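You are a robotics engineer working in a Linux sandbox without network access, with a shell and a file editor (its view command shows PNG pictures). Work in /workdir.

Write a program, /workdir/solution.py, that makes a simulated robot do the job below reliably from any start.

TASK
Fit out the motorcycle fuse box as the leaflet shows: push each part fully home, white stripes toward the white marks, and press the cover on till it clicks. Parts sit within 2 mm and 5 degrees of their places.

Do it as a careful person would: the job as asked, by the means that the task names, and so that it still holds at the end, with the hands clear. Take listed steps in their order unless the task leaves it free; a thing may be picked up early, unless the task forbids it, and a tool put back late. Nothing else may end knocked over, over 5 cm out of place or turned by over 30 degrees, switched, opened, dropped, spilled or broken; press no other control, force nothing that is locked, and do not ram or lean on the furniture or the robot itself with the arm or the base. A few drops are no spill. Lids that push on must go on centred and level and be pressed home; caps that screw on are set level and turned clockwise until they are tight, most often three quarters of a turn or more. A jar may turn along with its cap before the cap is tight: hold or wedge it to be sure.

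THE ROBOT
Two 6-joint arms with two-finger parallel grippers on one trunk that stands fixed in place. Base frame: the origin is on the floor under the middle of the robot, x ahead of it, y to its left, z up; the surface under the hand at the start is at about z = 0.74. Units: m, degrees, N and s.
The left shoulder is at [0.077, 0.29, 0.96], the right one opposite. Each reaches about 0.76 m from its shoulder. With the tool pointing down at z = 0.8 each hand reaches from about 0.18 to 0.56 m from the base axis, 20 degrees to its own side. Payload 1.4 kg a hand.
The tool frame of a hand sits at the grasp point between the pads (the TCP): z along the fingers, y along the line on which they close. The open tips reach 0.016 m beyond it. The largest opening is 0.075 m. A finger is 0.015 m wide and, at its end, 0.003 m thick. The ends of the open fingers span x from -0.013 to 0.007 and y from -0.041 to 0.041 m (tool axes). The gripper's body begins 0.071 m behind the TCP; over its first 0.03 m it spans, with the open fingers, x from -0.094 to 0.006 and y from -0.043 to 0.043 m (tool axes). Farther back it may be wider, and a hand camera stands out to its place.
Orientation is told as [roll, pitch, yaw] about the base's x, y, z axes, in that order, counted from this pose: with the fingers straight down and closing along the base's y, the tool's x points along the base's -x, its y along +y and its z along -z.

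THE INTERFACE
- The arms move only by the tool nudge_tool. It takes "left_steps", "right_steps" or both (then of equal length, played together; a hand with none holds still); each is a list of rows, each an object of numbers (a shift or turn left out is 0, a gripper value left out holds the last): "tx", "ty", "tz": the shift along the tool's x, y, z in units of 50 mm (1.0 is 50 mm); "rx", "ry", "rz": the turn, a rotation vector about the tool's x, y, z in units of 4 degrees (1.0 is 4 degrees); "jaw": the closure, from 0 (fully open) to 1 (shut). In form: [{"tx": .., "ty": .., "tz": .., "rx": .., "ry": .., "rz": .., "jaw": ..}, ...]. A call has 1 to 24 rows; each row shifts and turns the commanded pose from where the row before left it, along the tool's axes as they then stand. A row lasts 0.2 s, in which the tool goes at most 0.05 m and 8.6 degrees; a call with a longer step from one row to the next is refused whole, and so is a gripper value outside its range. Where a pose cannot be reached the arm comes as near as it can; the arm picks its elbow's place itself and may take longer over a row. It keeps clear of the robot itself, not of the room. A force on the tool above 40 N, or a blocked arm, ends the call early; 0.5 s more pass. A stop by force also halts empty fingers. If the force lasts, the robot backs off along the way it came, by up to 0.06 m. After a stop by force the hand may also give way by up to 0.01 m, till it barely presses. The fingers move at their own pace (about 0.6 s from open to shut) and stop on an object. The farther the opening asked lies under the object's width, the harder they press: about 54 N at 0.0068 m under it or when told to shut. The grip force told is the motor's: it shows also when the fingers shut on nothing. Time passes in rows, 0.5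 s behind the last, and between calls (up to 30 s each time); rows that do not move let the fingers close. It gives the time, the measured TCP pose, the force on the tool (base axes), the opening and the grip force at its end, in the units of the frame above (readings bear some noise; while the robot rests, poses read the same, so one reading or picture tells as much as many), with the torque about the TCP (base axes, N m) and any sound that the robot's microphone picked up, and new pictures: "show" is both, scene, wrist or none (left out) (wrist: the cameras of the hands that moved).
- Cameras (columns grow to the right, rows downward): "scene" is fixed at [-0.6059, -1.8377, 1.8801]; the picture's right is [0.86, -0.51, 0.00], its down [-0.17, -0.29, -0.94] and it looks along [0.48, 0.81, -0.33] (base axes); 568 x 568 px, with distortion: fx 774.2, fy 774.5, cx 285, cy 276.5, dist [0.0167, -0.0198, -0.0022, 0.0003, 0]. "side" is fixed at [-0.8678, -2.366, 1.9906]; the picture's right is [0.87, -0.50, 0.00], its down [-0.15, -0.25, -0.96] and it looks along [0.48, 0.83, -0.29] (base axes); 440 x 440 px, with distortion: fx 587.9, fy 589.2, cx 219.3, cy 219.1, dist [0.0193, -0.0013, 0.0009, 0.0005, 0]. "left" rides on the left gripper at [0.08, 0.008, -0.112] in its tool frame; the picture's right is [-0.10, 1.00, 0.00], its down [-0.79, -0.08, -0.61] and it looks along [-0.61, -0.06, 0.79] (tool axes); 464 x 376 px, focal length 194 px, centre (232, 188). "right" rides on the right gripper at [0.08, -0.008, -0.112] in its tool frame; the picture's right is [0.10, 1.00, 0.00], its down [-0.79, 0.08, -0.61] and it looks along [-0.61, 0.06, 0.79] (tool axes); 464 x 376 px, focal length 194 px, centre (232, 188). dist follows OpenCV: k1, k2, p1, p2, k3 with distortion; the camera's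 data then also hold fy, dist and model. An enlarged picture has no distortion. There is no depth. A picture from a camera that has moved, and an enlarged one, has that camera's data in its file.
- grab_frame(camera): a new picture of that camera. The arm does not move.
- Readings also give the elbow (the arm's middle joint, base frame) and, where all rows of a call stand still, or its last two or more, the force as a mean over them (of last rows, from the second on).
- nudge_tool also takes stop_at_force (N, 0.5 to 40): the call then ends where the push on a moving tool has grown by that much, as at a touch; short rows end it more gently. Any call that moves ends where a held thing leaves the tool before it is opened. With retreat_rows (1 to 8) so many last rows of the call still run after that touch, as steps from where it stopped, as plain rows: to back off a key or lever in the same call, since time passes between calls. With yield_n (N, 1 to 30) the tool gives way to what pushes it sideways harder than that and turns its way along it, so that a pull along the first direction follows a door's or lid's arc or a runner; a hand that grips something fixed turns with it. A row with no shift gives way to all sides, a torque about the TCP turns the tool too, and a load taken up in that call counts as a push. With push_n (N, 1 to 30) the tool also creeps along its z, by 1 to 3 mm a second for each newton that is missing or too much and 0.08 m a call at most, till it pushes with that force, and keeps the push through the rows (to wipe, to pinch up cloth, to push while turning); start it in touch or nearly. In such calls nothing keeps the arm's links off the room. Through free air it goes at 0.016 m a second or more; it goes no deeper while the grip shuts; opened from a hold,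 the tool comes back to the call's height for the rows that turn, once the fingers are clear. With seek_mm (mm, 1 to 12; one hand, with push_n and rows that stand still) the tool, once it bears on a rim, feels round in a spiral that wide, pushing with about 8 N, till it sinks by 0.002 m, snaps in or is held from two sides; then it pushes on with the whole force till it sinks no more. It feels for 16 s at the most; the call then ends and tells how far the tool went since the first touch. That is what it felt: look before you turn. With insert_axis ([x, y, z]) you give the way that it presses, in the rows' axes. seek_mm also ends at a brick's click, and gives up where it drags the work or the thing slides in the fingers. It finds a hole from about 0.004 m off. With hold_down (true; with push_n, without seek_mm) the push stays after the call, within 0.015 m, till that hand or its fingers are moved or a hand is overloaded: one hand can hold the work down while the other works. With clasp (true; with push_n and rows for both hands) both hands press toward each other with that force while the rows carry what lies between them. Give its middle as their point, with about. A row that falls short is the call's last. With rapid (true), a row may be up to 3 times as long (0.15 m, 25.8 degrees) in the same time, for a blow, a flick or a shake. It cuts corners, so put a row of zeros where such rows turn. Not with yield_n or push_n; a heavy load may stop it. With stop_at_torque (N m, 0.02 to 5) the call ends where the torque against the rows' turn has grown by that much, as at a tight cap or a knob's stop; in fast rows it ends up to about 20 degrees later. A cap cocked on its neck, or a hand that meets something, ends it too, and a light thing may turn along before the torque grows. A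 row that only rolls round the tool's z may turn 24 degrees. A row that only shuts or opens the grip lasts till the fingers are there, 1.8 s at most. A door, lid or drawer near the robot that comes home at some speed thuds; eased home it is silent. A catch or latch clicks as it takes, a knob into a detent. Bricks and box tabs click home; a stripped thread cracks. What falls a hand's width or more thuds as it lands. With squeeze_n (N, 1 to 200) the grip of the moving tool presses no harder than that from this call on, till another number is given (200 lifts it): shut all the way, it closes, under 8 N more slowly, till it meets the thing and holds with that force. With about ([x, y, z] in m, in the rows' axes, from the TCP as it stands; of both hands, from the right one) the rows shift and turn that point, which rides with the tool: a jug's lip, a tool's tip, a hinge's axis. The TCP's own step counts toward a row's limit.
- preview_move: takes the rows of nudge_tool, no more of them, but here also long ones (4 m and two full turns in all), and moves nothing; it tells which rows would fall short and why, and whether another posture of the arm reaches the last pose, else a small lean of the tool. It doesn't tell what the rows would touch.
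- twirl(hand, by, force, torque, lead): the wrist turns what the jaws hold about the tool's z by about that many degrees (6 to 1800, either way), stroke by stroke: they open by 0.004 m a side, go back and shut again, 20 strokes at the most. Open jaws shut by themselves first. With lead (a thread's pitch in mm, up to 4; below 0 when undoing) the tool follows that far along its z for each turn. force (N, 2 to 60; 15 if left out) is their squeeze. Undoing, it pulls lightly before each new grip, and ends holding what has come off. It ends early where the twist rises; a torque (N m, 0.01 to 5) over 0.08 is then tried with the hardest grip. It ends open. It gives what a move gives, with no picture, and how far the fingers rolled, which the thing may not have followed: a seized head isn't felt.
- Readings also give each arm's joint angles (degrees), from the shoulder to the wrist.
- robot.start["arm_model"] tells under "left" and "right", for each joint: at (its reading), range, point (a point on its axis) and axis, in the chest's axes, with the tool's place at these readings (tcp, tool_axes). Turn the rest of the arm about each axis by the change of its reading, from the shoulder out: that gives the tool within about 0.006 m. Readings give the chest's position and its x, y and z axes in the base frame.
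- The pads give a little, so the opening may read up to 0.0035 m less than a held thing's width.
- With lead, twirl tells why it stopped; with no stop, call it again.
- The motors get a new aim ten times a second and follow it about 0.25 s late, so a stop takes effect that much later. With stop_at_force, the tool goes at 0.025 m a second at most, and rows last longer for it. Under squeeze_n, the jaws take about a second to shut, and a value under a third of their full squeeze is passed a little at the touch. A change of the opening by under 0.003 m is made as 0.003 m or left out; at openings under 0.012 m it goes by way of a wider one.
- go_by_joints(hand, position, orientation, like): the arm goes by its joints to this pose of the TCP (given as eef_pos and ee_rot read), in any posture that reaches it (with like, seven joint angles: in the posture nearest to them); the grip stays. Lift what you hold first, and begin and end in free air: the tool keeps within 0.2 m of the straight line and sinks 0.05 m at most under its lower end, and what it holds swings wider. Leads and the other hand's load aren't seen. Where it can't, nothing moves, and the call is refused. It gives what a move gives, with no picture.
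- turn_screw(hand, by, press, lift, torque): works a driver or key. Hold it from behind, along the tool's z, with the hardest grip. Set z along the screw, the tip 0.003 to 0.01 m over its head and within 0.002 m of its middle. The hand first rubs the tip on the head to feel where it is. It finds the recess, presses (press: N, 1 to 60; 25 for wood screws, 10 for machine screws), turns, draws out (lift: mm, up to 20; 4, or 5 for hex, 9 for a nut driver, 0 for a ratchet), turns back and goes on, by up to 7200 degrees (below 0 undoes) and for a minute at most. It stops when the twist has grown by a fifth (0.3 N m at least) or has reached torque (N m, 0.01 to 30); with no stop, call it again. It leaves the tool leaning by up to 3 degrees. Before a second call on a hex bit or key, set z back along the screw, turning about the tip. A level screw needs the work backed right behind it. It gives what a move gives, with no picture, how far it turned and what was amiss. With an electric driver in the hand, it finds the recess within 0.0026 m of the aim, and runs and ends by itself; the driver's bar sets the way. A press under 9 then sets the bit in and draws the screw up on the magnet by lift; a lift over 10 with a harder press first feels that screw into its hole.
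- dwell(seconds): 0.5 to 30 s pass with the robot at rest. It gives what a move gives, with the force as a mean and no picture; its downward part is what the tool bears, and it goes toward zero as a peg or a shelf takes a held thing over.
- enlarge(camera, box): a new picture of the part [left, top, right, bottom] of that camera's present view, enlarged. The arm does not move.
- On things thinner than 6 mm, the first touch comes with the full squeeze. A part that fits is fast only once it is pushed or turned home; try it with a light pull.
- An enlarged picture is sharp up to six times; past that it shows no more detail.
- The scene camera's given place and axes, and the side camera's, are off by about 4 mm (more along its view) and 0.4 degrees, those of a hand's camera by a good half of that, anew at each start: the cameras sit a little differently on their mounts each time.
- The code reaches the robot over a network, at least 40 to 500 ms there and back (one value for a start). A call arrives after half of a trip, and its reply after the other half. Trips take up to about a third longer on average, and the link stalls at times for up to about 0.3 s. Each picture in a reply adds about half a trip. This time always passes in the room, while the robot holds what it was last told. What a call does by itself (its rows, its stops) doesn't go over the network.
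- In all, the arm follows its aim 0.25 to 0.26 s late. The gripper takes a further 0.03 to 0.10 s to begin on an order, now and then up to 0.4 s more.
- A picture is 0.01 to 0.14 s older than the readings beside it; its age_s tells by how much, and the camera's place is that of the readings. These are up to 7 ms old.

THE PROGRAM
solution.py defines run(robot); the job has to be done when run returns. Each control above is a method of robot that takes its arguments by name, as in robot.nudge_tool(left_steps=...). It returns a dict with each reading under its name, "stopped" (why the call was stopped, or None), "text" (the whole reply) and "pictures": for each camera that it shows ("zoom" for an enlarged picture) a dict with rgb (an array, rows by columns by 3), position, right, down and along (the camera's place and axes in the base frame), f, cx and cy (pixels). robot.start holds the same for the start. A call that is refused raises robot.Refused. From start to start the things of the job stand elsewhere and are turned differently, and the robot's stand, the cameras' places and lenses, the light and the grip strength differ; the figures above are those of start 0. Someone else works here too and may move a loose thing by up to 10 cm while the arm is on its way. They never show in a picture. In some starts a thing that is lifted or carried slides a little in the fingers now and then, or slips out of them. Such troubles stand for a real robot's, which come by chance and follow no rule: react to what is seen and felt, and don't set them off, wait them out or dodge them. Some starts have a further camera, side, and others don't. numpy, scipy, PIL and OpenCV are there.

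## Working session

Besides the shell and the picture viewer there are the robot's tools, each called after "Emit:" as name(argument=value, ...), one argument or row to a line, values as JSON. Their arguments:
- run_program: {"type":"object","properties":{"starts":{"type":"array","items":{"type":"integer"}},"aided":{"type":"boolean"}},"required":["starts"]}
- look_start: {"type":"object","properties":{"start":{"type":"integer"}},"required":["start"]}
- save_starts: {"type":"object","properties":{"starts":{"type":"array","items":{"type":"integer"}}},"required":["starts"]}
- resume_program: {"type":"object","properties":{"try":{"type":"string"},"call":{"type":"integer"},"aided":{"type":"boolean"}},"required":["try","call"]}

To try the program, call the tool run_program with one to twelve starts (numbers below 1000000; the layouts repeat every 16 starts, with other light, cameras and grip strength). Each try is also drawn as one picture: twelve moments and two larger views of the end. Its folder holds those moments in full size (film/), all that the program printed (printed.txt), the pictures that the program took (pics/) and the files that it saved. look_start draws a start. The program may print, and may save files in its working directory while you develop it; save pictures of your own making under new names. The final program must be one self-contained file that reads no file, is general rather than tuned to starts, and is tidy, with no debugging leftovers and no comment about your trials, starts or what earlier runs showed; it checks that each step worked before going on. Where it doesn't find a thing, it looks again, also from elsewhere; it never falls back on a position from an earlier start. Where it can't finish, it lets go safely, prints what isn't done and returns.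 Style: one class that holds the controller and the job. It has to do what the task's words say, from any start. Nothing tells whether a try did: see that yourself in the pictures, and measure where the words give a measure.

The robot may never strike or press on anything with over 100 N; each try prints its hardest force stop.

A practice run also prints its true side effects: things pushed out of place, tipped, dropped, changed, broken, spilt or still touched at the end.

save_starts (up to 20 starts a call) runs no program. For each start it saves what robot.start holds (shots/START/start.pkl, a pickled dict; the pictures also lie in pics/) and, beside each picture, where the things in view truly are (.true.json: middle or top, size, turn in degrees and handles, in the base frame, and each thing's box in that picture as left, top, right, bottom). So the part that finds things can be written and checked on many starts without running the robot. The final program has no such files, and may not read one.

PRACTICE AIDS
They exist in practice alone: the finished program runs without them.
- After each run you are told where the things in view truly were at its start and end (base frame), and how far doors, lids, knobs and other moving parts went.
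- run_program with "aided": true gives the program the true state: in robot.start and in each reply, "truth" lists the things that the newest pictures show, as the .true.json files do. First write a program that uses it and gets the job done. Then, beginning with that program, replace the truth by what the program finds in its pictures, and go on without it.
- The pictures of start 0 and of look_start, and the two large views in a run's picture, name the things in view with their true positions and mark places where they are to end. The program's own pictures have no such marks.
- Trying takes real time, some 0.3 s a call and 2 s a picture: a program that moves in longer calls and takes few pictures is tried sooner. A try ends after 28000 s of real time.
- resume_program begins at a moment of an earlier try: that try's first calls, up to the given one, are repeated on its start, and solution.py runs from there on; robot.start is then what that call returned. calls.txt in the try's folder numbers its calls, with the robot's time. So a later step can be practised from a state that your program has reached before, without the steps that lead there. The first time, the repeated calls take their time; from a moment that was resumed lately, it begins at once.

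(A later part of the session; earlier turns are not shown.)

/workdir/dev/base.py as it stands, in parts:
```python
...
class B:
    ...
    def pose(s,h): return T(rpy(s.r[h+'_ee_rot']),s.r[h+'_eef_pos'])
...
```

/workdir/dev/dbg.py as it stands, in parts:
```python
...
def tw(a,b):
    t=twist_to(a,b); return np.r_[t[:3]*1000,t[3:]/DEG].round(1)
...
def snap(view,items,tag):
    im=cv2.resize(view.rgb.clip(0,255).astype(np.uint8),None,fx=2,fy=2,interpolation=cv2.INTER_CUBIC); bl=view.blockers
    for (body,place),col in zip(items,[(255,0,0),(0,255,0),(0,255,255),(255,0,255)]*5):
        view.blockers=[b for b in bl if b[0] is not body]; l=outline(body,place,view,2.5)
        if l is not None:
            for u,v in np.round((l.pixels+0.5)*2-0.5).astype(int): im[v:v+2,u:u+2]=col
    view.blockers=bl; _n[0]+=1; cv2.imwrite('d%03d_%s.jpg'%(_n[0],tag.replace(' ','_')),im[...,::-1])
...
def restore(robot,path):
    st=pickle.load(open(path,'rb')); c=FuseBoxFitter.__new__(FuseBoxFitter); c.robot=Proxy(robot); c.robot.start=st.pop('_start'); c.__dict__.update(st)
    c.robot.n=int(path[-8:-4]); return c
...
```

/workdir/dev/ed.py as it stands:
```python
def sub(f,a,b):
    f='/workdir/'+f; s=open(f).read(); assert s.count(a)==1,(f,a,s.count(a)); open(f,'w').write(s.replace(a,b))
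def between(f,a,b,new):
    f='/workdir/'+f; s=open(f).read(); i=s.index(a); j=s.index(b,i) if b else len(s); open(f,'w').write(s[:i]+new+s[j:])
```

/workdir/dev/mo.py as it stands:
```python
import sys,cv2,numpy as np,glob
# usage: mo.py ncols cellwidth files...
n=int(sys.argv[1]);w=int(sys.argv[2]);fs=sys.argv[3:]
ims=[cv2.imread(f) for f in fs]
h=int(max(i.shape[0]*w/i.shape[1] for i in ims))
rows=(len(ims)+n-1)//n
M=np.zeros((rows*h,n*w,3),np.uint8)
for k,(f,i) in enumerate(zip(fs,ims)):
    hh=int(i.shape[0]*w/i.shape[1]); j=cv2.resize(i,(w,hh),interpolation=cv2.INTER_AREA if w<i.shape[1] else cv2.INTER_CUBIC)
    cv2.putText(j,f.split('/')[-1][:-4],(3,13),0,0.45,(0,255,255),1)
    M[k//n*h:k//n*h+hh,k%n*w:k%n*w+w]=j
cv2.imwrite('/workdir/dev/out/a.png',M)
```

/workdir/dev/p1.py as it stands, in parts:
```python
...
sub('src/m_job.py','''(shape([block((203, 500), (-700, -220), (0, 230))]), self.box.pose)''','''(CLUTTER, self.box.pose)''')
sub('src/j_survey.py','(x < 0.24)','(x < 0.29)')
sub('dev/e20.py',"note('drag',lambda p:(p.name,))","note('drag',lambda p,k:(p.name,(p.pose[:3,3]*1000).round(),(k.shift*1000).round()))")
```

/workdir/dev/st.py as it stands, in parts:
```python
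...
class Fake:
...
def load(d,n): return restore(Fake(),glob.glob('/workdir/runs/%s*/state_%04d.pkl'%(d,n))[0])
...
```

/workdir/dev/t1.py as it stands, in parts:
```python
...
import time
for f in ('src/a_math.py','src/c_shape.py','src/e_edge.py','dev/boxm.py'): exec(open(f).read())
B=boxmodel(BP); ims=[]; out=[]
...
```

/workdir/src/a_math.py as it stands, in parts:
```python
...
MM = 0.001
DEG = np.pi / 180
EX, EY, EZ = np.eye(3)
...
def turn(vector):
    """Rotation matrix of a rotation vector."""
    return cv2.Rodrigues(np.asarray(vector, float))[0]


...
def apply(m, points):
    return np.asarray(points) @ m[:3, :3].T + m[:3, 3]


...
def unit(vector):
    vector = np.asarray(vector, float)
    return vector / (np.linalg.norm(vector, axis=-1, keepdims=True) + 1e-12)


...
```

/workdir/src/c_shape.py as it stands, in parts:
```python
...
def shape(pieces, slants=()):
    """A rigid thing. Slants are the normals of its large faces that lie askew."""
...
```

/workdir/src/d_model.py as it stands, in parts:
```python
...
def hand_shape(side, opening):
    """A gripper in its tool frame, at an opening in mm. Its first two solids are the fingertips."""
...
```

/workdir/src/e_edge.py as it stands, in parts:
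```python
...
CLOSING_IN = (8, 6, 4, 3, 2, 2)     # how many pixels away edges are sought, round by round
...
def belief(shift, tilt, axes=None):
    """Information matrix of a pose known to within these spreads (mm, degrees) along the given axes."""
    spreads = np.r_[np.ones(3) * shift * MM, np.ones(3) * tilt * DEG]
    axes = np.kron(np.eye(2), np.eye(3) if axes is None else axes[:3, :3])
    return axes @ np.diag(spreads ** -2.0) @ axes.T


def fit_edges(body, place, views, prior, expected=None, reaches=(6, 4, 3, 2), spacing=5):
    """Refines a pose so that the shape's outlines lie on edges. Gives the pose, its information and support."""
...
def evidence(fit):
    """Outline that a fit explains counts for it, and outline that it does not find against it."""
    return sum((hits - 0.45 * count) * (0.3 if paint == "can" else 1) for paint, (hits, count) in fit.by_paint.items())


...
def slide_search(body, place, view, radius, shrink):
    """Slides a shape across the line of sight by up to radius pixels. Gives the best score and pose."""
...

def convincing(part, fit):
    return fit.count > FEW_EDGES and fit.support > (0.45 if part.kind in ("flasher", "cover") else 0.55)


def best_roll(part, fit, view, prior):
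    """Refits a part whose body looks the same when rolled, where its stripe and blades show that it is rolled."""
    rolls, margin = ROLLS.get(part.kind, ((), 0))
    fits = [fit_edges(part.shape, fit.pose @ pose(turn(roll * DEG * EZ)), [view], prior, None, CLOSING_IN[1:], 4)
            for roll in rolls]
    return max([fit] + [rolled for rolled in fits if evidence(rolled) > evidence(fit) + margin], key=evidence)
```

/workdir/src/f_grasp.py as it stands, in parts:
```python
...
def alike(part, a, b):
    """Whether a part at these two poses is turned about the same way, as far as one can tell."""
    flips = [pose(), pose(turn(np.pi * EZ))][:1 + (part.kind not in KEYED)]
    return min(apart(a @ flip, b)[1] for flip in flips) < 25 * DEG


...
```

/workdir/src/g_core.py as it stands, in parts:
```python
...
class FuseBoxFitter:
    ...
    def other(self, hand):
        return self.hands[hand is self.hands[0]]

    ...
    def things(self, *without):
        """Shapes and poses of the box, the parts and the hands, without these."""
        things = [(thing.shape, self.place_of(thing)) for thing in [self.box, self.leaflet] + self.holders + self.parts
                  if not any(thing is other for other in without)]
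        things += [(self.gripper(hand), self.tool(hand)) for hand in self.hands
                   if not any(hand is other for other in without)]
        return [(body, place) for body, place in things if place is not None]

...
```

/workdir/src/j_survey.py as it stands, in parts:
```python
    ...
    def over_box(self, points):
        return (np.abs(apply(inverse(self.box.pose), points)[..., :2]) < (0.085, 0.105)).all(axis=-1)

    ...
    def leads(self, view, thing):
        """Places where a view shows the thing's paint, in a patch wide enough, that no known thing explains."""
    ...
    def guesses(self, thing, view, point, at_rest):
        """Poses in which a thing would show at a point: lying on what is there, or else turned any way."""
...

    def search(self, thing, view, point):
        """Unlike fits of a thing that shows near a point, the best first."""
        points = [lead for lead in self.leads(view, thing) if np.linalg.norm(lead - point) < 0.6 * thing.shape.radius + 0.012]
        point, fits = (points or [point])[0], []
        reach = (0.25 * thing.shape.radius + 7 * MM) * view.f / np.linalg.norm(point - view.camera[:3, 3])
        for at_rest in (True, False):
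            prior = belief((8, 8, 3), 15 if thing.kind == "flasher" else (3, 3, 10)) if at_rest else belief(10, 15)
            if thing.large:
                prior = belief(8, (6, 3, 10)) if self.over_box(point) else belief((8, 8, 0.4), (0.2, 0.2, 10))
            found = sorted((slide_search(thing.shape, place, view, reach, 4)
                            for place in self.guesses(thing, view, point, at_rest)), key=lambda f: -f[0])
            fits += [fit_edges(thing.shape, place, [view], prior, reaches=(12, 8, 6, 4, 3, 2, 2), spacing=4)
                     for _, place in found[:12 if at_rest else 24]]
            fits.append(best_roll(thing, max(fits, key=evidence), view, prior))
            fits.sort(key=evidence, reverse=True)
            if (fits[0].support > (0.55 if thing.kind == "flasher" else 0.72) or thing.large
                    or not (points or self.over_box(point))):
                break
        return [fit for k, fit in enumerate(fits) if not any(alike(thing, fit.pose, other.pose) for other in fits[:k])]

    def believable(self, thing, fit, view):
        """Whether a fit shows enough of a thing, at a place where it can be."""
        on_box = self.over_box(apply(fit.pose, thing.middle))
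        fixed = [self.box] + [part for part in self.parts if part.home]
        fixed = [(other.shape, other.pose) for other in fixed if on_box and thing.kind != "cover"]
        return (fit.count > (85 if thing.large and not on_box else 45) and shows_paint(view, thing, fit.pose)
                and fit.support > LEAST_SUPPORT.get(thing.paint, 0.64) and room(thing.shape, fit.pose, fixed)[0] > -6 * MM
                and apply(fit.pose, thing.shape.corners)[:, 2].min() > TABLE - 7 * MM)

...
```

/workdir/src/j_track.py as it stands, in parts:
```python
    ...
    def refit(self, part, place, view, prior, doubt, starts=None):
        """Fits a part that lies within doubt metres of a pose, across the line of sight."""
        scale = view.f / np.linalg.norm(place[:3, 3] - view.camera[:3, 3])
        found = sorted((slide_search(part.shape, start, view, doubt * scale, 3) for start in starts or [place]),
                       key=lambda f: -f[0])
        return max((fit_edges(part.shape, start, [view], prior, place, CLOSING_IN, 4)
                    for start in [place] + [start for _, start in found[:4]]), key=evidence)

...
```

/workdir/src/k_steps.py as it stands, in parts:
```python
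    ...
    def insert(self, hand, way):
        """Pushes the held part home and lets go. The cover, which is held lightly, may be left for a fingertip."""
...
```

Emit:
run_program(
  starts=[156,140,12],
  aided=true,
)

```text
start 156: the program ran to its end; ended at 166 s after 98 calls; force stops 0; side effects: none; picture: runs/042_start156/film.png
truly, at the start (base frame, m): red blade fuse middle [0.39, 0.21, 0.742], turned -137.0 degrees; green blade fuse middle [0.677, 0.136, 0.742], turned -23.0 degrees; blue blade fuse middle [0.423, 0.038, 0.742], turned 47.0 degrees; orange blade fuse middle [0.323, 0.273, 0.742], turned -141.0 degrees; yellow blade fuse middle [0.368, 0.004, 0.742], turned -89.0 degrees; purple blade fuse middle [0.651, 0.085, 0.742], turned 82.0 degrees; black relay middle [0.704, -0.309, 0.754], turned -179.0 degrees; black relay middle [0.404, -0.154, 0.754], turned -38.0 degrees; black relay middle [0.41, -0.289, 0.754], turned -155.0 degrees; flasher can middle [0.489, 0.051, 0.758], turned 77.0 degrees; ignition module middle [0.647, -0.481, 0.752], turned -46.0 degrees; brown diode middle [0.604, 0.079, 0.746], turned -138.0 degrees; clear fuse cover middle [0.314, -0.128, 0.752], turned 87.0 degrees; fuse holder middle [0.535, 0.21, 0.748], turned -90.0 degrees; relay holder middle [0.545, -0.35, 0.748], turned -90.0 degrees
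truly, at the end (base frame, m): red blade fuse middle [0.39, 0.21, 0.742], turned -137.0 degrees; green blade fuse middle [0.677, 0.136, 0.742], turned -23.0 degrees; blue blade fuse middle [0.423, 0.038, 0.742], turned 47.0 degrees; orange blade fuse middle [0.323, 0.273, 0.742], turned -141.0 degrees; yellow blade fuse middle [0.368, 0.004, 0.742], turned -89.0 degrees; purple blade fuse middle [0.651, 0.085, 0.742], turned 82.0 degrees; black relay middle [0.704, -0.309, 0.754], turned -179.0 degrees; black relay middle [0.404, -0.154, 0.754], turned -38.0 degrees; black relay middle [0.41, -0.289, 0.754], turned -155.0 degrees; flasher can middle [0.489, 0.051, 0.758], turned 77.0 degrees; ignition module middle [0.647, -0.481, 0.752], turned -46.0 degrees; brown diode middle [0.604, 0.079, 0.746], turned -138.0 degrees; clear fuse cover middle [0.314, -0.128, 0.752], turned 87.0 degrees; fuse holder middle [0.535, 0.21, 0.748], turned -90.0 degrees; relay holder middle [0.545, -0.35, 0.748], turned -90.0 degrees; leaflet middle [0.815, 0.074, 0.873], turned -92.0 degrees

start 140: the program ran to its end; ended at 157 s after 101 calls; force stops 0; side effects: none; picture: runs/042_start140/film.png
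truly, at the start (base frame, m): red blade fuse middle [0.39, 0.21, 0.742], turned -137.0 degrees; green blade fuse middle [0.677, 0.136, 0.742], turned -23.0 degrees; blue blade fuse middle [0.423, 0.038, 0.742], turned 47.0 degrees; orange blade fuse middle [0.323, 0.273, 0.742], turned -141.0 degrees; yellow blade fuse middle [0.368, 0.004, 0.742], turned -89.0 degrees; purple blade fuse middle [0.651, 0.085, 0.742], turned 82.0 degrees; black relay middle [0.704, -0.309, 0.754], turned -179.0 degrees; black relay middle [0.404, -0.154, 0.754], turned -38.0 degrees; black relay middle [0.41, -0.289, 0.754], turned -155.0 degrees; flasher can middle [0.489, 0.051, 0.758], turned 77.0 degrees; ignition module middle [0.647, -0.481, 0.752], turned -46.0 degrees; brown diode middle [0.604, 0.079, 0.746], turned -138.0 degrees; clear fuse cover middle [0.314, -0.128, 0.752], turned 87.0 degrees; fuse holder middle [0.535, 0.21, 0.748], turned -90.0 degrees; relay holder middle [0.545, -0.35, 0.748], turned -90.0 degrees
truly, at the end (base frame, m): red blade fuse middle [0.39, 0.21, 0.742], turned -137.0 degrees; green blade fuse middle [0.677, 0.136, 0.742], turned -23.0 degrees; blue blade fuse middle [0.423, 0.038, 0.742], turned 47.0 degrees; orange blade fuse middle [0.323, 0.273, 0.742], turned -141.0 degrees; yellow blade fuse middle [0.368, 0.004, 0.742], turned -89.0 degrees; purple blade fuse middle [0.651, 0.085, 0.742], turned 82.0 degrees; black relay middle [0.704, -0.309, 0.754], turned -179.0 degrees; black relay middle [0.404, -0.154, 0.754], turned -38.0 degrees; black relay middle [0.41, -0.289, 0.754], turned -155.0 degrees; flasher can middle [0.489, 0.051, 0.758], turned 77.0 degrees; ignition module middle [0.647, -0.481, 0.752], turned -46.0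 degrees; brown diode middle [0.604, 0.079, 0.746], turned -138.0 degrees; clear fuse cover middle [0.314, -0.128, 0.752], turned 87.0 degrees; fuse holder middle [0.535, 0.21, 0.748], turned -90.0 degrees; relay holder middle [0.545, -0.35, 0.748], turned -90.0 degrees; leaflet middle [0.815, 0.074, 0.873], turned -92.0 degrees

start 12: the program ran to its end; ended at 167 s after 101 calls; force stops 0; side effects: none; picture: runs/042_start12/film.png
truly, at the start (base frame, m): red blade fuse middle [0.39, 0.21, 0.742], turned -137.0 degrees; green blade fuse middle [0.677, 0.136, 0.742], turned -23.0 degrees; blue blade fuse middle [0.423, 0.038, 0.742], turned 47.0 degrees; orange blade fuse middle [0.323, 0.273, 0.742], turned -141.0 degrees; yellow blade fuse middle [0.368, 0.004, 0.742], turned -89.0 degrees; purple blade fuse middle [0.651, 0.085, 0.742], turned 82.0 degrees; black relay middle [0.704, -0.309, 0.754], turned -179.0 degrees; black relay middle [0.404, -0.154, 0.754], turned -38.0 degrees; black relay middle [0.41, -0.289, 0.754], turned -155.0 degrees; flasher can middle [0.489, 0.051, 0.758], turned 77.0 degrees; ignition module middle [0.647, -0.481, 0.752], turned -46.0 degrees; brown diode middle [0.604, 0.079, 0.746], turned -138.0 degrees; clear fuse cover middle [0.314, -0.128, 0.752], turned 87.0 degrees; fuse holder middle [0.535, 0.21, 0.748], turned -90.0 degrees; relay holder middle [0.545, -0.35, 0.748], turned -90.0 degrees
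truly, at the end (base frame, m): red blade fuse middle [0.39, 0.21, 0.742], turned -137.0 degrees; green blade fuse middle [0.677, 0.136, 0.742], turned -23.0 degrees; blue blade fuse middle [0.423, 0.038, 0.742], turned 47.0 degrees; orange blade fuse middle [0.323, 0.273, 0.742], turned -141.0 degrees; yellow blade fuse middle [0.368, 0.004, 0.742], turned -89.0 degrees; purple blade fuse middle [0.651, 0.085, 0.742], turned 82.0 degrees; black relay middle [0.704, -0.309, 0.754], turned -179.0 degrees; black relay middle [0.404, -0.154, 0.754], turned -38.0 degrees; black relay middle [0.41, -0.289, 0.754], turned -155.0 degrees; flasher can middle [0.489, 0.051, 0.758], turned 77.0 degrees; ignition module middle [0.647, -0.481, 0.752], turned -46.0 degrees; brown diode middle [0.604, 0.079, 0.746], turned -138.0 degrees; clear fuse cover middle [0.314, -0.128, 0.752], turned 87.0 degrees; relay holder middle [0.545, -0.35, 0.748], turned -90.0 degrees; leaflet middle [0.815, 0.074, 0.873], turned -92.0 degrees; fuse holder middle [0.535, 0.21, 0.748], turned -90.0 degrees
```

```bash
cd /workdir; ls runs/042_start156 | head -20; cat > dev/t66.py <<'E'
exec(open('/workdir/dev/st.py').read())
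def views_of(run):
    d='/workdir/runs/'+run
    c=restore(Fake(),glob.glob(d+'/state_*.pkl')[0]); true,out=pickle.load(open(d+'/views.pkl','rb'))
    V=[Record(rgb=o['rgb'].astype(np.float32),f=o['f'],centre=o['centre'],camera=o['camera'],table=o['table'],blockers=[],cache={},hands=[(hand_shape(s,round(2000*w)/2),t) for s,w,t in o['hands']]) for o in out]
    return c,true,V
if __name__=='__main__':
  os.chdir('/workdir/dev/out'); os.system('rm -f d0*.jpg')
  for run in ['042_start156','042_start140','042_start12']:
    c,true,V=views_of(run); f=c.parts[5]; mid=apply(true,f.middle)
    for k,v in enumerate(V[:7]):
        v.blockers=c.things(f,*c.hands)+v.hands
        t=time.time(); fits=c.search(f,v,mid+np.array([0.012,0.003,0])); b=fits[0]
        ref=c.refit(f,true,v,belief(5,10),6*MM,[true@pose(turn(a*DEG*EZ)) for a in range(0,360,15)]); ref=best_roll(f,ref,v,belief(5,10))
        snap(v,[(f.shape,b.pose),(f.shape,ref.pose)],'x')
        print(run[-3:],k,unit(v.camera[:3,3]-mid).round(1),'leads',[((p-mid)*1000).round()[:2] for p in c.leads(v,f)],'s%.2f e%.0f'%(b.support,evidence(b)),'up',b.pose[2,:3].round(1),((apply(b.pose,f.middle)-mid)*1000).round(),c.believable(f,b,v),'| ref s%.2f e%.0f'%(ref.support,evidence(ref)),ref.pose[2,:3].round(1),'%.0fs'%(time.time()-t))
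    for v in V[7:]: print('   wide',[((p-mid)*1000).round()[:2] for p in c.leads(v,f)])
E
OMP_NUM_THREADS=1 python dev/t66.py; python dev/mo.py 4 400 dev/out/d00[1-7]_x.jpg dev/out/d008_x.jpg
```

```text
calls.txt
film
film.png
pics
printed.txt
replies.pkl
solution.py
state_0058.pkl
trace.txt
views.pkl
156 0 [-0.4 0.1 0.9] leads [] s0.43 e-5 up [0 -0.4 0.9] [8 -1 1] False | ref s0.36 e-12 [0 -1 0.1] 6s
156 1 [0.3 0.3 0.9] leads [] s0.79 e24 up [1 0.1 0] [7 -4 -3] True | ref s0.48 e-16 [1 -0.2 0] 4s
156 2 [-0.2 -0.4 0.9] leads [array([6, 5])] s0.75 e33 up [0.2 -1 0] [10 4 -10] False | ref s0.54 e4 [0.8 -0.6 0] 5s
156 3 [-0.1 0.8 0.6] leads [] s0.70 e23 up [0.2 -1 0] [10 -5 -1] True | ref s0.40 e-4 [0.4 -0.9 0.1] 4s
156 4 [-0.8 0 0.6] leads [] s0.84 e52 up [0.1 -1 0] [12 -2 -3] True | ref s0.34 e-14 [-0.5 -0.9 0] 4s
156 5 [-0.7 -0.6 0.4] leads [array([13, -3])] s0.83 e38 up [0.2 -1 0] [9 -2 -2] True | ref s0.59 e2 [0.9 -0.4 0] 5s
156 6 [-0.7 0.6 0.4] leads [] s0.72 e37 up [0.2 -1 0] [15 -7 -3] True | ref s0.42 e-10 [-0.3 -0.9 -0.1] 3s
   wide []
   wide [array([-32, -163]), array([-74, -247]), array([-22, -270])]
   wide []
   wide []
   wide [array([11, 3])]
140 0 [-0.4 0.2 0.9] leads [] s0.84 e47 up [0.2 -1 0.1] [12 -2 -3] True | ref s0.36 e-18 [-0.3 -1 0] 4s
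140 1 [0.3 0.3 0.9] leads [] s0.36 e-7 up [1 0.1 0.1] [7 -4 -4] False | ref s0.51 e-10 [1 -0.1 0] 3s
140 2 [-0.2 -0.4 0.9] leads [array([9, 6])] s0.82 e46 up [0.2 -1 0] [9 1 -2] True | ref s0.39 e-13 [1 0.2 -0.1] 5s
140 3 [-0.1 0.8 0.6] leads [] s0.57 e12 up [-0.1 1 0] [10 -3 -2] True | ref s0.44 e-7 [0.1 -1 0] 3s
140 4 [-0.8 0 0.6] leads [] s0.80 e46 up [0.1 -1 0] [14 -2 -3] True | ref s0.35 e-9 [-0.2 -1 0.1] 7s
140 5 [-0.7 -0.6 0.4] leads [array([13, -1])] s0.81 e37 up [0.2 -1 0] [11 -2 -1] True | ref s0.54 e-1 [0.8 -0.6 0] 6s
140 6 [-0.7 0.6 0.4] leads [] s0.58 e16 up [-1 0.3 0] [16 -6 -4] True | ref s0.43 e-10 [-0.8 -0.6 0] 4s
   wide []
   wide []
   wide []
   wide []
   wide [array([11, 3])]
t12 0 [-0.4 0.2 0.9] leads [] s0.83 e47 up [0.1 -1 0.1] [12 -2 -2] True | ref s0.35 e-15 [-0.4 -0.9 0] 3s
t12 1 [0.3 0.3 0.9] leads [] s0.48 e4 up [1 0.1 0.1] [7 -3 -5] False | ref s0.55 e-7 [1 -0.1 0] 4s
t12 2 [-0.2 -0.4 0.9] leads [array([5, 6])] s0.83 e42 up [0.2 -1 0] [9 2 -4] True | ref s0.57 e8 [0.8 -0.6 0] 5s
t12 3 [-0.1 0.8 0.6] leads [] s0.62 e18 up [-0.1 1 0] [9 -5 -1] True | ref s0.45 e-1 [0.3 -1 0.1] 4s
t12 4 [-0.7 -0.3 0.6] leads [array([12, 6])] s0.50 e11 up [0.2 -1 0] [1 -7 5] False | ref s0.40 e-6 [0.4 -0.9 -0.1] 14s
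t12 5 [-0.7 0.6 0.4] leads [] s0.64 e24 up [-0.1 1 0] [14 -7 -5] True | ref s0.46 e-5 [-0.1 -1 0] 4s
t12 6 [0.3 0.3 0.9] leads [] s0.53 e8 up [0.9 0.5 0.1] [6 -3 -9] False | ref s0.53 e-9 [1 -0.3 0] 4s
   wide []
   wide []
   wide []
   wide []
   wide []
```

View /workdir/dev/out/a.png

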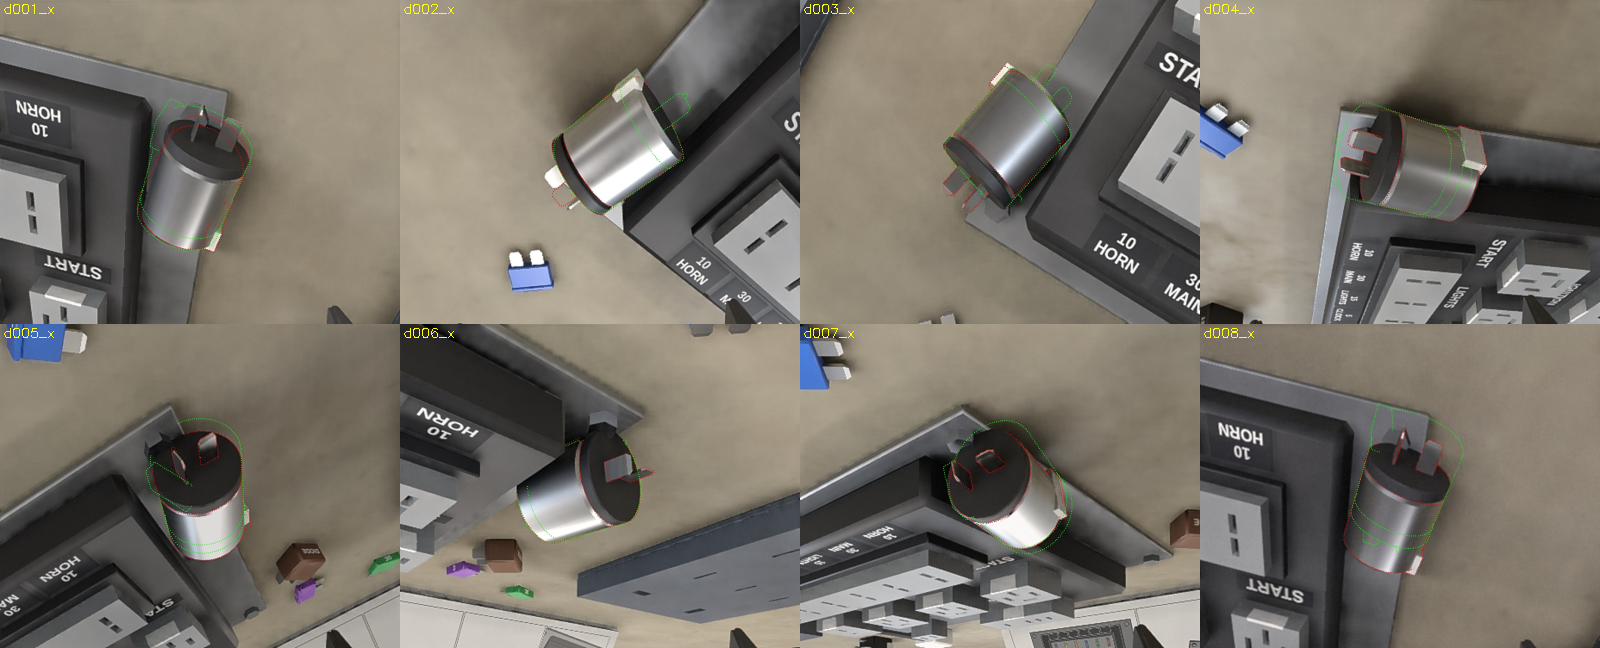

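```bash
cd /workdir; cat src/f_grasp.py | sed -n 1,75p; cat > dev/t67.py <<'E'
exec(open('/workdir/dev/t66.py').read().split("if __name__")[0])
for run,k,kr in [('042_start156',0,4),('042_start156',1,4),('042_start140',1,4),('042_start140',3,4),('042_start140',6,4),('042_start12',1,0),('042_start12',4,0),('042_start12',6,0)]:
    c,true,V=views_of(run); f=c.parts[5]; mid=apply(true,f.middle)+[0.012,0.003,0]
    for v in V: v.blockers=c.things(f,*c.hands)+v.hands
    true=c.search(f,V[kr],mid)[0].pose; v=V[k]
    ref=c.refit(f,true,v,belief(5,5),6*MM)
    reach=(0.25*f.shape.radius+7*MM)*v.f/np.linalg.norm(mid-v.camera[:3,3])
    G=c.guesses(f,v,mid,True)
    found=sorted((slide_search(f.shape,p,v,reach,4) for p in G),key=lambda f:-f[0])
    good=[(i,round(float(s),2),tw(ref.pose,p).round()) for i,(s,p) in enumerate(found) if p[:3,2]@true[:3,2]>0.93][:4]
    print(run,k,len(G),'ref s%.2f e%.0f'%(ref.support,evidence(ref)),'top',[round(float(s),2) for s,p in found[:12:4]],'true slide %.2f'%slide_search(f.shape,ref.pose,v,reach,4)[0]); 
    for g in good: print('     ',*g)
E
OMP_NUM_THREADS=1 python dev/t67.py
```

```text
# ---------------------------------------------------------------- ways to hold a part

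PAD = np.array([(7, 15), (-4, 15), (-16.5, 0), (-25, -13), (7, -13)]) * MM      # a finger's inner face: tool x, z
PAD_SIDES = ConvexHull(PAD).equations
TIPS = np.array([(7, 15.8), (-3.9, 15.8), (-16.6, 0), (-27, -13), (7.5, -13)]) * MM
HAND_MARGINS = np.array([0, 0, 1, 1, 2.5, 2.5, 4, 5, 5, 5]) * MM                # for each solid of a gripper
RISE, NEAR = 0.04, 0.016                                                        # heights of the looks on an approach
HANDING, UNPLANNED = 0.8, 12.0                                                  # costs of steps in a plan
LEAST_SUPPORT = {"can": 0.52, "slate": 0.8}                                      # of a fit, for a thing to count as found
SQUEEZE = {"cover": 18}                                                         # N; other parts take the full squeeze
PUSHES = (14, 18, 22, 26, 30, 34, 38, 48)                                       # N, step by step
TURNS = Rotation.random(1500, 0).as_matrix()


def new_part(name, kind, paint, x=0, y=0):
    body = part_shape(kind, paint)
    points = np.vstack([p.points for p in body.solids if p.paint not in ("metal", "white")])
    return Record(name=name, kind=kind, paint=paint, shape=body, body=points, pose=None, last_seen=None,
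                  large=body.radius > 0.05, home=False, presses=0, moves=0, handings=0, misses=0, seat_holds={},
                  middle=(points.min(axis=0) + points.max(axis=0)) / 2, length=-body.corners[:, 2].min(),
                  seat=pose(None, np.array([x, y, SOCKET_TOP]) * MM))


def hold_at(part, place, width):
    """A hold with the tool at this pose in the part's frame: how much of the pads bears on the part, and where."""
    points = part.body
    plane = place[:3, [0, 2]]
    face = cv2.convexHull(((points - place[:3, 3]) @ plane / MM).astype(np.float32))
    area, patch = cv2.intersectConvexConvex(face, (PAD / MM).astype(np.float32))
    spot = place[:3, 3] + plane @ patch[:, 0].mean(axis=0) * MM - part.middle if area > 0 else np.zeros(3)
    return Record(pose=place, width=width, area=area, spot=spot, askew=False, seating={}, onward={})


def holds(part, closings, floor, toward, tilts):
    """Holds that close along these axes, tilted from pointing toward, with the fingers above a (normal, height)."""
    points, middle, found = part.body, part.middle, {}
    for closing in closings:
        span = (part.shape.corners if abs(closing[2]) > 0.3 else points) @ closing
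        centre = middle + closing * ((span.max() + span.min()) / 2 - middle @ closing)
        straight = unit(toward - closing * (toward @ closing))
        rise = unit(floor[0] - closing * (floor[0] @ closing))
        aside = np.cross(closing, straight)
        for way, tilt in itertools.product((1, -1), tilts):
            rotation = frame(way * closing, turn(closing * tilt * DEG) @ straight)
            tips = TIPS @ rotation[:, [0, 2]].T
            lowest = (tips @ floor[0]).min() - abs(closing @ floor[0]) * (np.ptp(span) / 2 + 8 * MM)
            wide, deep = np.ptp(points @ aside), np.ptp(points @ straight)
            for across, depth in itertools.product((0, 0.14, -0.14, 0.28, -0.28, 0.42, -0.42), (1, 0.67, 0.45)):
                position = centre + aside * (across * wide - tips[:2].mean(axis=0) @ aside)
                position = position + straight * (min(depth * deep, depth * 0.03) - deep / 2 - (tips @ straight).max())
                position = position + rise * max(0, floor[1] - lowest - position @ floor[0]) / (rise @ floor[0])
                key = (*closing, way, tilt, *np.round(position / (1.5 * MM)))
                if key not in found:
                    found[key] = hold_at(part, pose(rotation, position), np.ptp(span))
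    return [hold for hold in found.values() if hold.area > 15]


def seats_of(part):
    """The poses in the box's frame at which a part is home."""
    return [part.seat, part.seat @ pose(turn(np.pi * EZ))][:1 + (part.kind not in KEYED)]


def drawn_back(place, distance):
    return shifted(place, -distance * place[:3, 2])


def finger_marks(opening):
    """Points along the edges of the fingers, in the tool's frame."""
    rim = np.vstack([np.linspace(a, b, 7) for a, b in zip(TIPS, np.roll(TIPS, -1, axis=0))])
    return np.array([(x, way * (opening / 2 + out), z) for x, z in rim for way in (1, -1) for out in (0, 3 * MM)])


def overhang(part, hold):
042_start156 0 168 ref s0.83 e45 top [0.5, 0.47, 0.45] true slide 0.53
      3 0.47 [3 8 1 -161 62 -7]
      5 0.47 [-2 2 0 -76 32 -17]
      6 0.46 [-3 2 2 -104 43 -15]
      8 0.45 [-2 2 0 65 -22 -14]
042_start156 1 168 ref s0.91 e49 top [0.52, 0.51, 0.5] true slide 0.70
      0 0.52 [3 6 2 -74 28 -14]
      6 0.51 [4 9 1 150 -59 -5]
      7 0.5 [3 6 2 -18 6 -17]
      8 0.5 [2 6 4 -102 39 -11]
042_start140 1 168 ref s0.90 e47 top [0.54, 0.52, 0.51] true slide 0.70
      0 0.54 [2 5 2 -74 28 -14]
      2 0.53 [2 5 5 -102 39 -11]
      4 0.52 [3 8 1 150 -59 -5]
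      9 0.51 [3 8 1 -129 50 -7]
042_start140 3 168 ref s0.66 e21 top [0.48, 0.45, 0.44] true slide 0.56
      0 0.48 [1 -2 1 -137 13 2]
      1 0.46 [0 1 3 -107 11 5]
      2 0.45 [1 -2 1 -166 15 -1]
      4 0.45 [1 -2 1 43 -2 10]
042_start140 6 168 ref s0.66 e28 top [0.49, 0.47, 0.46] true slide 0.47
      0 0.49 [-1 2 0 161 -14 6]
      1 0.47 [-6 3 2 -108 12 5]
      2 0.47 [-2 2 0 102 -8 10]
      3 0.47 [-2 2 0 -167 16 -2]
042_start12 1 168 ref s0.90 e45 top [0.54, 0.51, 0.5] true slide 0.69
      0 0.54 [3 7 1 -129 50 -7]
      1 0.53 [2 5 5 -101 39 -11]
      2 0.52 [4 8 1 151 -59 -5]
      4 0.51 [4 8 1 -157 61 -1]
042_start12 4 528 ref s0.80 e44 top [0.5, 0.48, 0.48] true slide 0.60
      0 0.5 [3 -4 -3 129 -15 10]
      1 0.49 [3 -5 -3 -20 5 14]
      2 0.49 [2 3 -2 -46 21 -16]
      3 0.49 [0 -4 -1 -50 8 12]
042_start12 6 168 ref s0.87 e44 top [0.53, 0.52, 0.5] true slide 0.70
      1 0.52 [2 5 5 -102 39 -11]
      6 0.52 [4 8 1 150 -59 -6]
      7 0.51 [3 7 1 -129 50 -6]
      10 0.5 [2 7 2 -18 6 -17]
```

```bash
cd /workdir; sed -n 75,131p src/f_grasp.py; cat > /tmp/p.py <<'E'
import sys; sys.path.insert(0,'dev')
from ed import *
between('src/j_survey.py','    def search(self, thing, view, point):','    def believable(','''    def search(self, thing, view, point):
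        """Unlike fits of a thing that shows near a point, the best first."""
        points = [lead for lead in self.leads(view, thing) if np.linalg.norm(lead - point) < 0.6 * thing.shape.radius + 0.012]
        point, fits = (points or [point])[0], []
        reach = (0.25 * thing.shape.radius + 7 * MM) * view.f / np.linalg.norm(point - view.camera[:3, 3])
        for at_rest in (True, False):
            prior = belief((8, 8, 3), 15 if thing.kind == "flasher" else (3, 3, 10)) if at_rest else belief(10, 15)
            if thing.large:
                prior = belief(8, (6, 3, 10)) if self.over_box(point) else belief((8, 8, 0.4), (0.2, 0.2, 10))
            fits += best_fits(thing.shape, self.guesses(thing, view, point, at_rest), view, reach, prior, 12 if at_rest else 24)
            if thing.kind == "flasher":
                rolled = [fit.pose @ pose(turn(roll * DEG * EZ))
                          for fit in sorted(fits, key=evidence)[-5:] for roll in range(0, 360, 15)]
                fits += best_fits(thing.shape, rolled, view, reach / 2, prior, 10)
            fits.append(best_roll(thing, max(fits, key=evidence), view, prior))
            fits.sort(key=evidence, reverse=True)
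            if (fits[0].support > (0.55 if thing.kind == "flasher" else 0.72) or thing.large
                    or not (points or self.over_box(point))):
                break
        return [fit for k, fit in enumerate(fits) if not any(alike(thing, fit.pose, other.pose) for other in fits[:k])]

''')
sub('src/e_edge.py','def convincing(part, fit):','''def best_fits(body, guesses, view, reach, prior, count):
    """Fits from those guesses that suit the picture best when slid by up to reach pixels."""
    found = sorted((slide_search(body, place, view, reach, 4) for place in guesses), key=lambda f: -f[0])
    return [fit_edges(body, place, [view], prior, None, (12, *CLOSING_IN, 2)[:7], 4) for _, place in found[:count]]


def convincing(part, fit):''')
sub('src/e_edge.py','(12, *CLOSING_IN, 2)[:7]','(12, *CLOSING_IN)')
E
cat dev/ed.py; python /tmp/p.py; sed -i 's/ref=c.refit.*$/ref=b/' dev/t66.py; OMP_NUM_THREADS=1 python dev/t66.py | grep -v wide | cut -d'|' -f1
```

```text
def overhang(part, hold):
    """How far the pads fall short of a part's outermost corners, so that they may squeeze it out."""
    points, short = apply(inverse(hold.pose), part.shape.corners), 0.0
    for reach in (points[:, 1], -points[:, 1]):
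        ends = points[reach > reach.max() - 0.8 * MM][:, [0, 2]]
        marks = np.vstack(np.linspace(ends, ends.mean(axis=0), 3))
        short += max(0, (marks @ PAD_SIDES[:, :2].T + PAD_SIDES[:, 2]).max(axis=1).min())
    return short


def touches():
    """Tool poses in which the lowest edge of the shut fingertips lies at the origin."""
    tips, found = np.vstack([solid.points for solid in hand_shape(1, 0).solids[:2]]), []
    for bearing, pitch, roll in itertools.product(range(-70, 71, 7), range(0, 69, 4), (0, 90, -90)):
        rotation = turn(bearing * DEG * EZ) @ turn(-pitch * DEG * EY) @ FINGERS_DOWN @ turn(roll * DEG * EZ)
        points = tips @ rotation.T
        low = points[:, 2].min()
        middle = np.average(points, axis=0, weights=np.exp((low - points[:, 2]) / MM))
        found.append(pose(rotation, -np.r_[middle[:2], low]))
    return np.array(found)


TOUCHES = touches()


def resting_axes(part):
    """The axes of a part that can point up while it lies at rest."""
    if part.kind == "flasher":
        return [turn(a * DEG * EZ) @ EX for a in range(0, 360, 30)] + [-EZ]
    if part.kind in ("relay", "module"):
        return [EX, -EX, EY, -EY, -EZ]
    return {"fuse": [EY, -EY], "diode": [EX, -EX, EY, -EY, -EZ]}.get(part.kind, [EZ])


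def alike(part, a, b):
    """Whether a part at these two poses is turned about the same way, as far as one can tell."""
    flips = [pose(), pose(turn(np.pi * EZ))][:1 + (part.kind not in KEYED)]
    return min(apart(a @ flip, b)[1] for flip in flips) < 25 * DEG


def resting(part, up, yaw=0.0):
    """The pose of a part that lies with this axis up, with its middle over the origin of a level surface."""
    rotation = turn(yaw * EZ) @ frame(EX if abs(up[0]) < 0.7 else EY, up).T
    return pose(rotation, -(rotation @ part.shape.middle) * (1, 1, 0) - (part.shape.corners @ up).min() * EZ)


def stable_up(part, place):
    """The axis of a part that will point up once it lies flat."""
    up = place[2, :3]
    if part.kind == "flasher" and abs(up[2]) < 0.7:
        return unit(up * (1, 1, 0))
    return np.eye(3)[np.abs(up).argmax()] * np.sign(up[np.abs(up).argmax()])


def handing_cost(gap):
    """The cost of a change of hands with this gap between them."""
    return np.where(gap >= MM, HANDING + 2 * np.clip(1 - gap / (4.5 * MM), 0, 1), np.inf)
def sub(f,a,b):
    f='/workdir/'+f; s=open(f).read(); assert s.count(a)==1,(f,a,s.count(a)); open(f,'w').write(s.replace(a,b))
def between(f,a,b,new):
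    f='/workdir/'+f; s=open(f).read(); i=s.index(a); j=s.index(b,i) if b else len(s); open(f,'w').write(s[:i]+new+s[j:])
156 0 [-0.4 0.1 0.9] leads [] s0.47 e-2 up [0.4 -0.4 0.9] [4 -1 8] False 
156 1 [0.3 0.3 0.9] leads [] s0.91 e47 up [0.2 -1 0] [7 -3 -3] True 
156 2 [-0.2 -0.4 0.9] leads [array([6, 5])] s0.75 e33 up [0.2 -1 0] [10 4 -10] False 
156 3 [-0.1 0.8 0.6] leads [] s0.71 e24 up [0.2 -1 0] [10 -5 -1] True 
156 4 [-0.8 0 0.6] leads [] s0.84 e52 up [0.1 -1 0] [12 -2 -3] True 
156 5 [-0.7 -0.6 0.4] leads [array([13, -3])] s0.84 e38 up [0.2 -1 0] [9 -2 -2] True 
156 6 [-0.7 0.6 0.4] leads [] s0.72 e37 up [0.2 -1 0] [15 -7 -3] True 
140 0 [-0.4 0.2 0.9] leads [] s0.84 e47 up [0.2 -1 0.1] [12 -2 -3] True 
140 1 [0.3 0.3 0.9] leads [] s0.80 e25 up [1 0.1 0] [7 -4 -3] True 
140 2 [-0.2 -0.4 0.9] leads [array([9, 6])] s0.82 e46 up [0.2 -1 0] [9 1 -2] True 
140 3 [-0.1 0.8 0.6] leads [] s0.65 e23 up [0.2 -1 0] [9 -2 -1] True 
140 4 [-0.8 0 0.6] leads [] s0.81 e48 up [0 -1 0] [14 -2 -3] True 
140 5 [-0.7 -0.6 0.4] leads [array([13, -1])] s0.81 e37 up [0.2 -1 0] [11 -2 -1] True 
140 6 [-0.7 0.6 0.4] leads [] s0.65 e27 up [0.2 -1 0] [16 -7 -4] True 
t12 0 [-0.4 0.2 0.9] leads [] s0.83 e47 up [0.1 -1 0.1] [12 -2 -2] True 
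t12 1 [0.3 0.3 0.9] leads [] s0.79 e22 up [1 0.1 0] [7 -4 -3] True 
t12 2 [-0.2 -0.4 0.9] leads [array([5, 6])] s0.74 e24 up [0.9 0.3 0] [11 5 -10] False 
t12 3 [-0.1 0.8 0.6] leads [] s0.70 e24 up [0.2 -1 0] [9 -6 -2] True 
t12 4 [-0.7 -0.3 0.6] leads [array([12, 6])] s0.61 e13 up [0.9 -0.4 0.1] [11 -1 -1] True 
t12 5 [-0.7 0.6 0.4] leads [] s0.64 e24 up [-0.1 1 0] [14 -7 -5] True 
t12 6 [0.3 0.3 0.9] leads [] s0.76 e22 up [1 -0.2 0] [7 -3 -3] True 
```

```bash
cd /workdir; cat > /tmp/p.py <<'E'
import sys; sys.path.insert(0,'dev')
from ed import *
between('src/j_survey.py','            fits += best_fits(','            fits.append(best_roll(','''            found = sorted((slide_search(thing.shape, place, view, reach, 4)
                            for place in self.guesses(thing, view, point, at_rest)), key=lambda f: -f[0])
            fits += [fit_edges(thing.shape, place, [view], prior, reaches=(12, *CLOSING_IN), spacing=4)
                     for _, place in found[:12 if at_rest else 24]]
            if thing.kind == "flasher":
                fits += can_rolls(thing, fits, view, prior)
''')
between('src/e_edge.py','def best_fits(','def convincing(','')
s=open('src/e_edge.py').read().rstrip('\n')+'''


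def can_rolls(part, fits, view, prior):
    """Fits at all rolls round the three unlike axes along which the round body of a part fits best."""
    def body_evidence(fit):
        return sum(hits - 0.45 * count for paint, (hits, count) in fit.by_paint.items() if paint in ("can", "black"))

    places = [fit.pose for fit in sorted(fits, key=body_evidence, reverse=True)]
    places = [place for k, place in enumerate(places) if all(place[:3, 2] @ other[:3, 2] < 0.9 for other in places[:k])]
    return [max((fit_edges(part.shape, place @ pose(turn(roll * DEG * EZ)), [view], prior, None, CLOSING_IN, 4)
                 for roll in range(0, 360, 15)), key=evidence) for place in places[:3]]
'''
open('src/e_edge.py','w').write(s)
E
python /tmp/p.py; sed -i "s/,'| ref.*,'%.0fs'/,'%.0fs'/" dev/t66.py; OMP_NUM_THREADS=1 python dev/t66.py | grep -v wide
```

```text
156 0 [-0.4 0.1 0.9] leads [] s0.45 e-3 up [-0.1 -0.4 0.9] [7 -1 3] False 4s
156 1 [0.3 0.3 0.9] leads [] s0.91 e47 up [0.2 -1 0] [7 -3 -3] True 4s
156 2 [-0.2 -0.4 0.9] leads [array([6, 5])] s0.85 e46 up [0.2 -1 0] [9 1 -3] True 6s
156 3 [-0.1 0.8 0.6] leads [] s0.70 e24 up [0.2 -1 0] [10 -5 -1] True 4s
156 4 [-0.8 0 0.6] leads [] s0.84 e52 up [0.1 -1 0] [12 -2 -3] True 5s
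156 5 [-0.7 -0.6 0.4] leads [array([13, -3])] s0.84 e38 up [0.2 -1 0] [9 -3 -2] True 8s
156 6 [-0.7 0.6 0.4] leads [] s0.72 e37 up [0.2 -1 0] [15 -7 -3] True 5s
140 0 [-0.4 0.2 0.9] leads [] s0.84 e47 up [0.2 -1 0.1] [12 -2 -3] True 5s
140 1 [0.3 0.3 0.9] leads [] s0.90 e48 up [0.2 -1 0] [7 -4 -2] True 7s
140 2 [-0.2 -0.4 0.9] leads [array([9, 6])] s0.82 e45 up [0.2 -1 0] [9 1 -3] True 6s
140 3 [-0.1 0.8 0.6] leads [] s0.65 e23 up [0.2 -1 0] [9 -2 -1] True 5s
140 4 [-0.8 0 0.6] leads [] s0.81 e48 up [0 -1 0] [14 -2 -3] True 6s
140 5 [-0.7 -0.6 0.4] leads [array([13, -1])] s0.81 e37 up [0.2 -1 0] [11 -2 -1] True 7s
140 6 [-0.7 0.6 0.4] leads [] s0.66 e28 up [0.2 -1 0] [16 -7 -4] True 4s
t12 0 [-0.4 0.2 0.9] leads [] s0.83 e47 up [0.1 -1 0.1] [12 -2 -2] True 4s
t12 1 [0.3 0.3 0.9] leads [] s0.57 e11 up [-1 0.1 0] [12 -6 -5] True 5s
t12 2 [-0.2 -0.4 0.9] leads [array([5, 6])] s0.86 e48 up [0.2 -1 0] [9 1 -3] True 7s
t12 3 [-0.1 0.8 0.6] leads [] s0.70 e25 up [0.2 -1 0] [9 -6 -2] True 6s
t12 4 [-0.7 -0.3 0.6] leads [array([12, 6])] s0.50 e12 up [-0.6 -0.8 0] [2 -6 4] False 16s
t12 5 [-0.7 0.6 0.4] leads [] s0.70 e34 up [0.1 -1 0] [15 -8 -5] True 4s
t12 6 [0.3 0.3 0.9] leads [] s0.53 e8 up [0.9 0.5 0.1] [6 -3 -9] False 4s
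```

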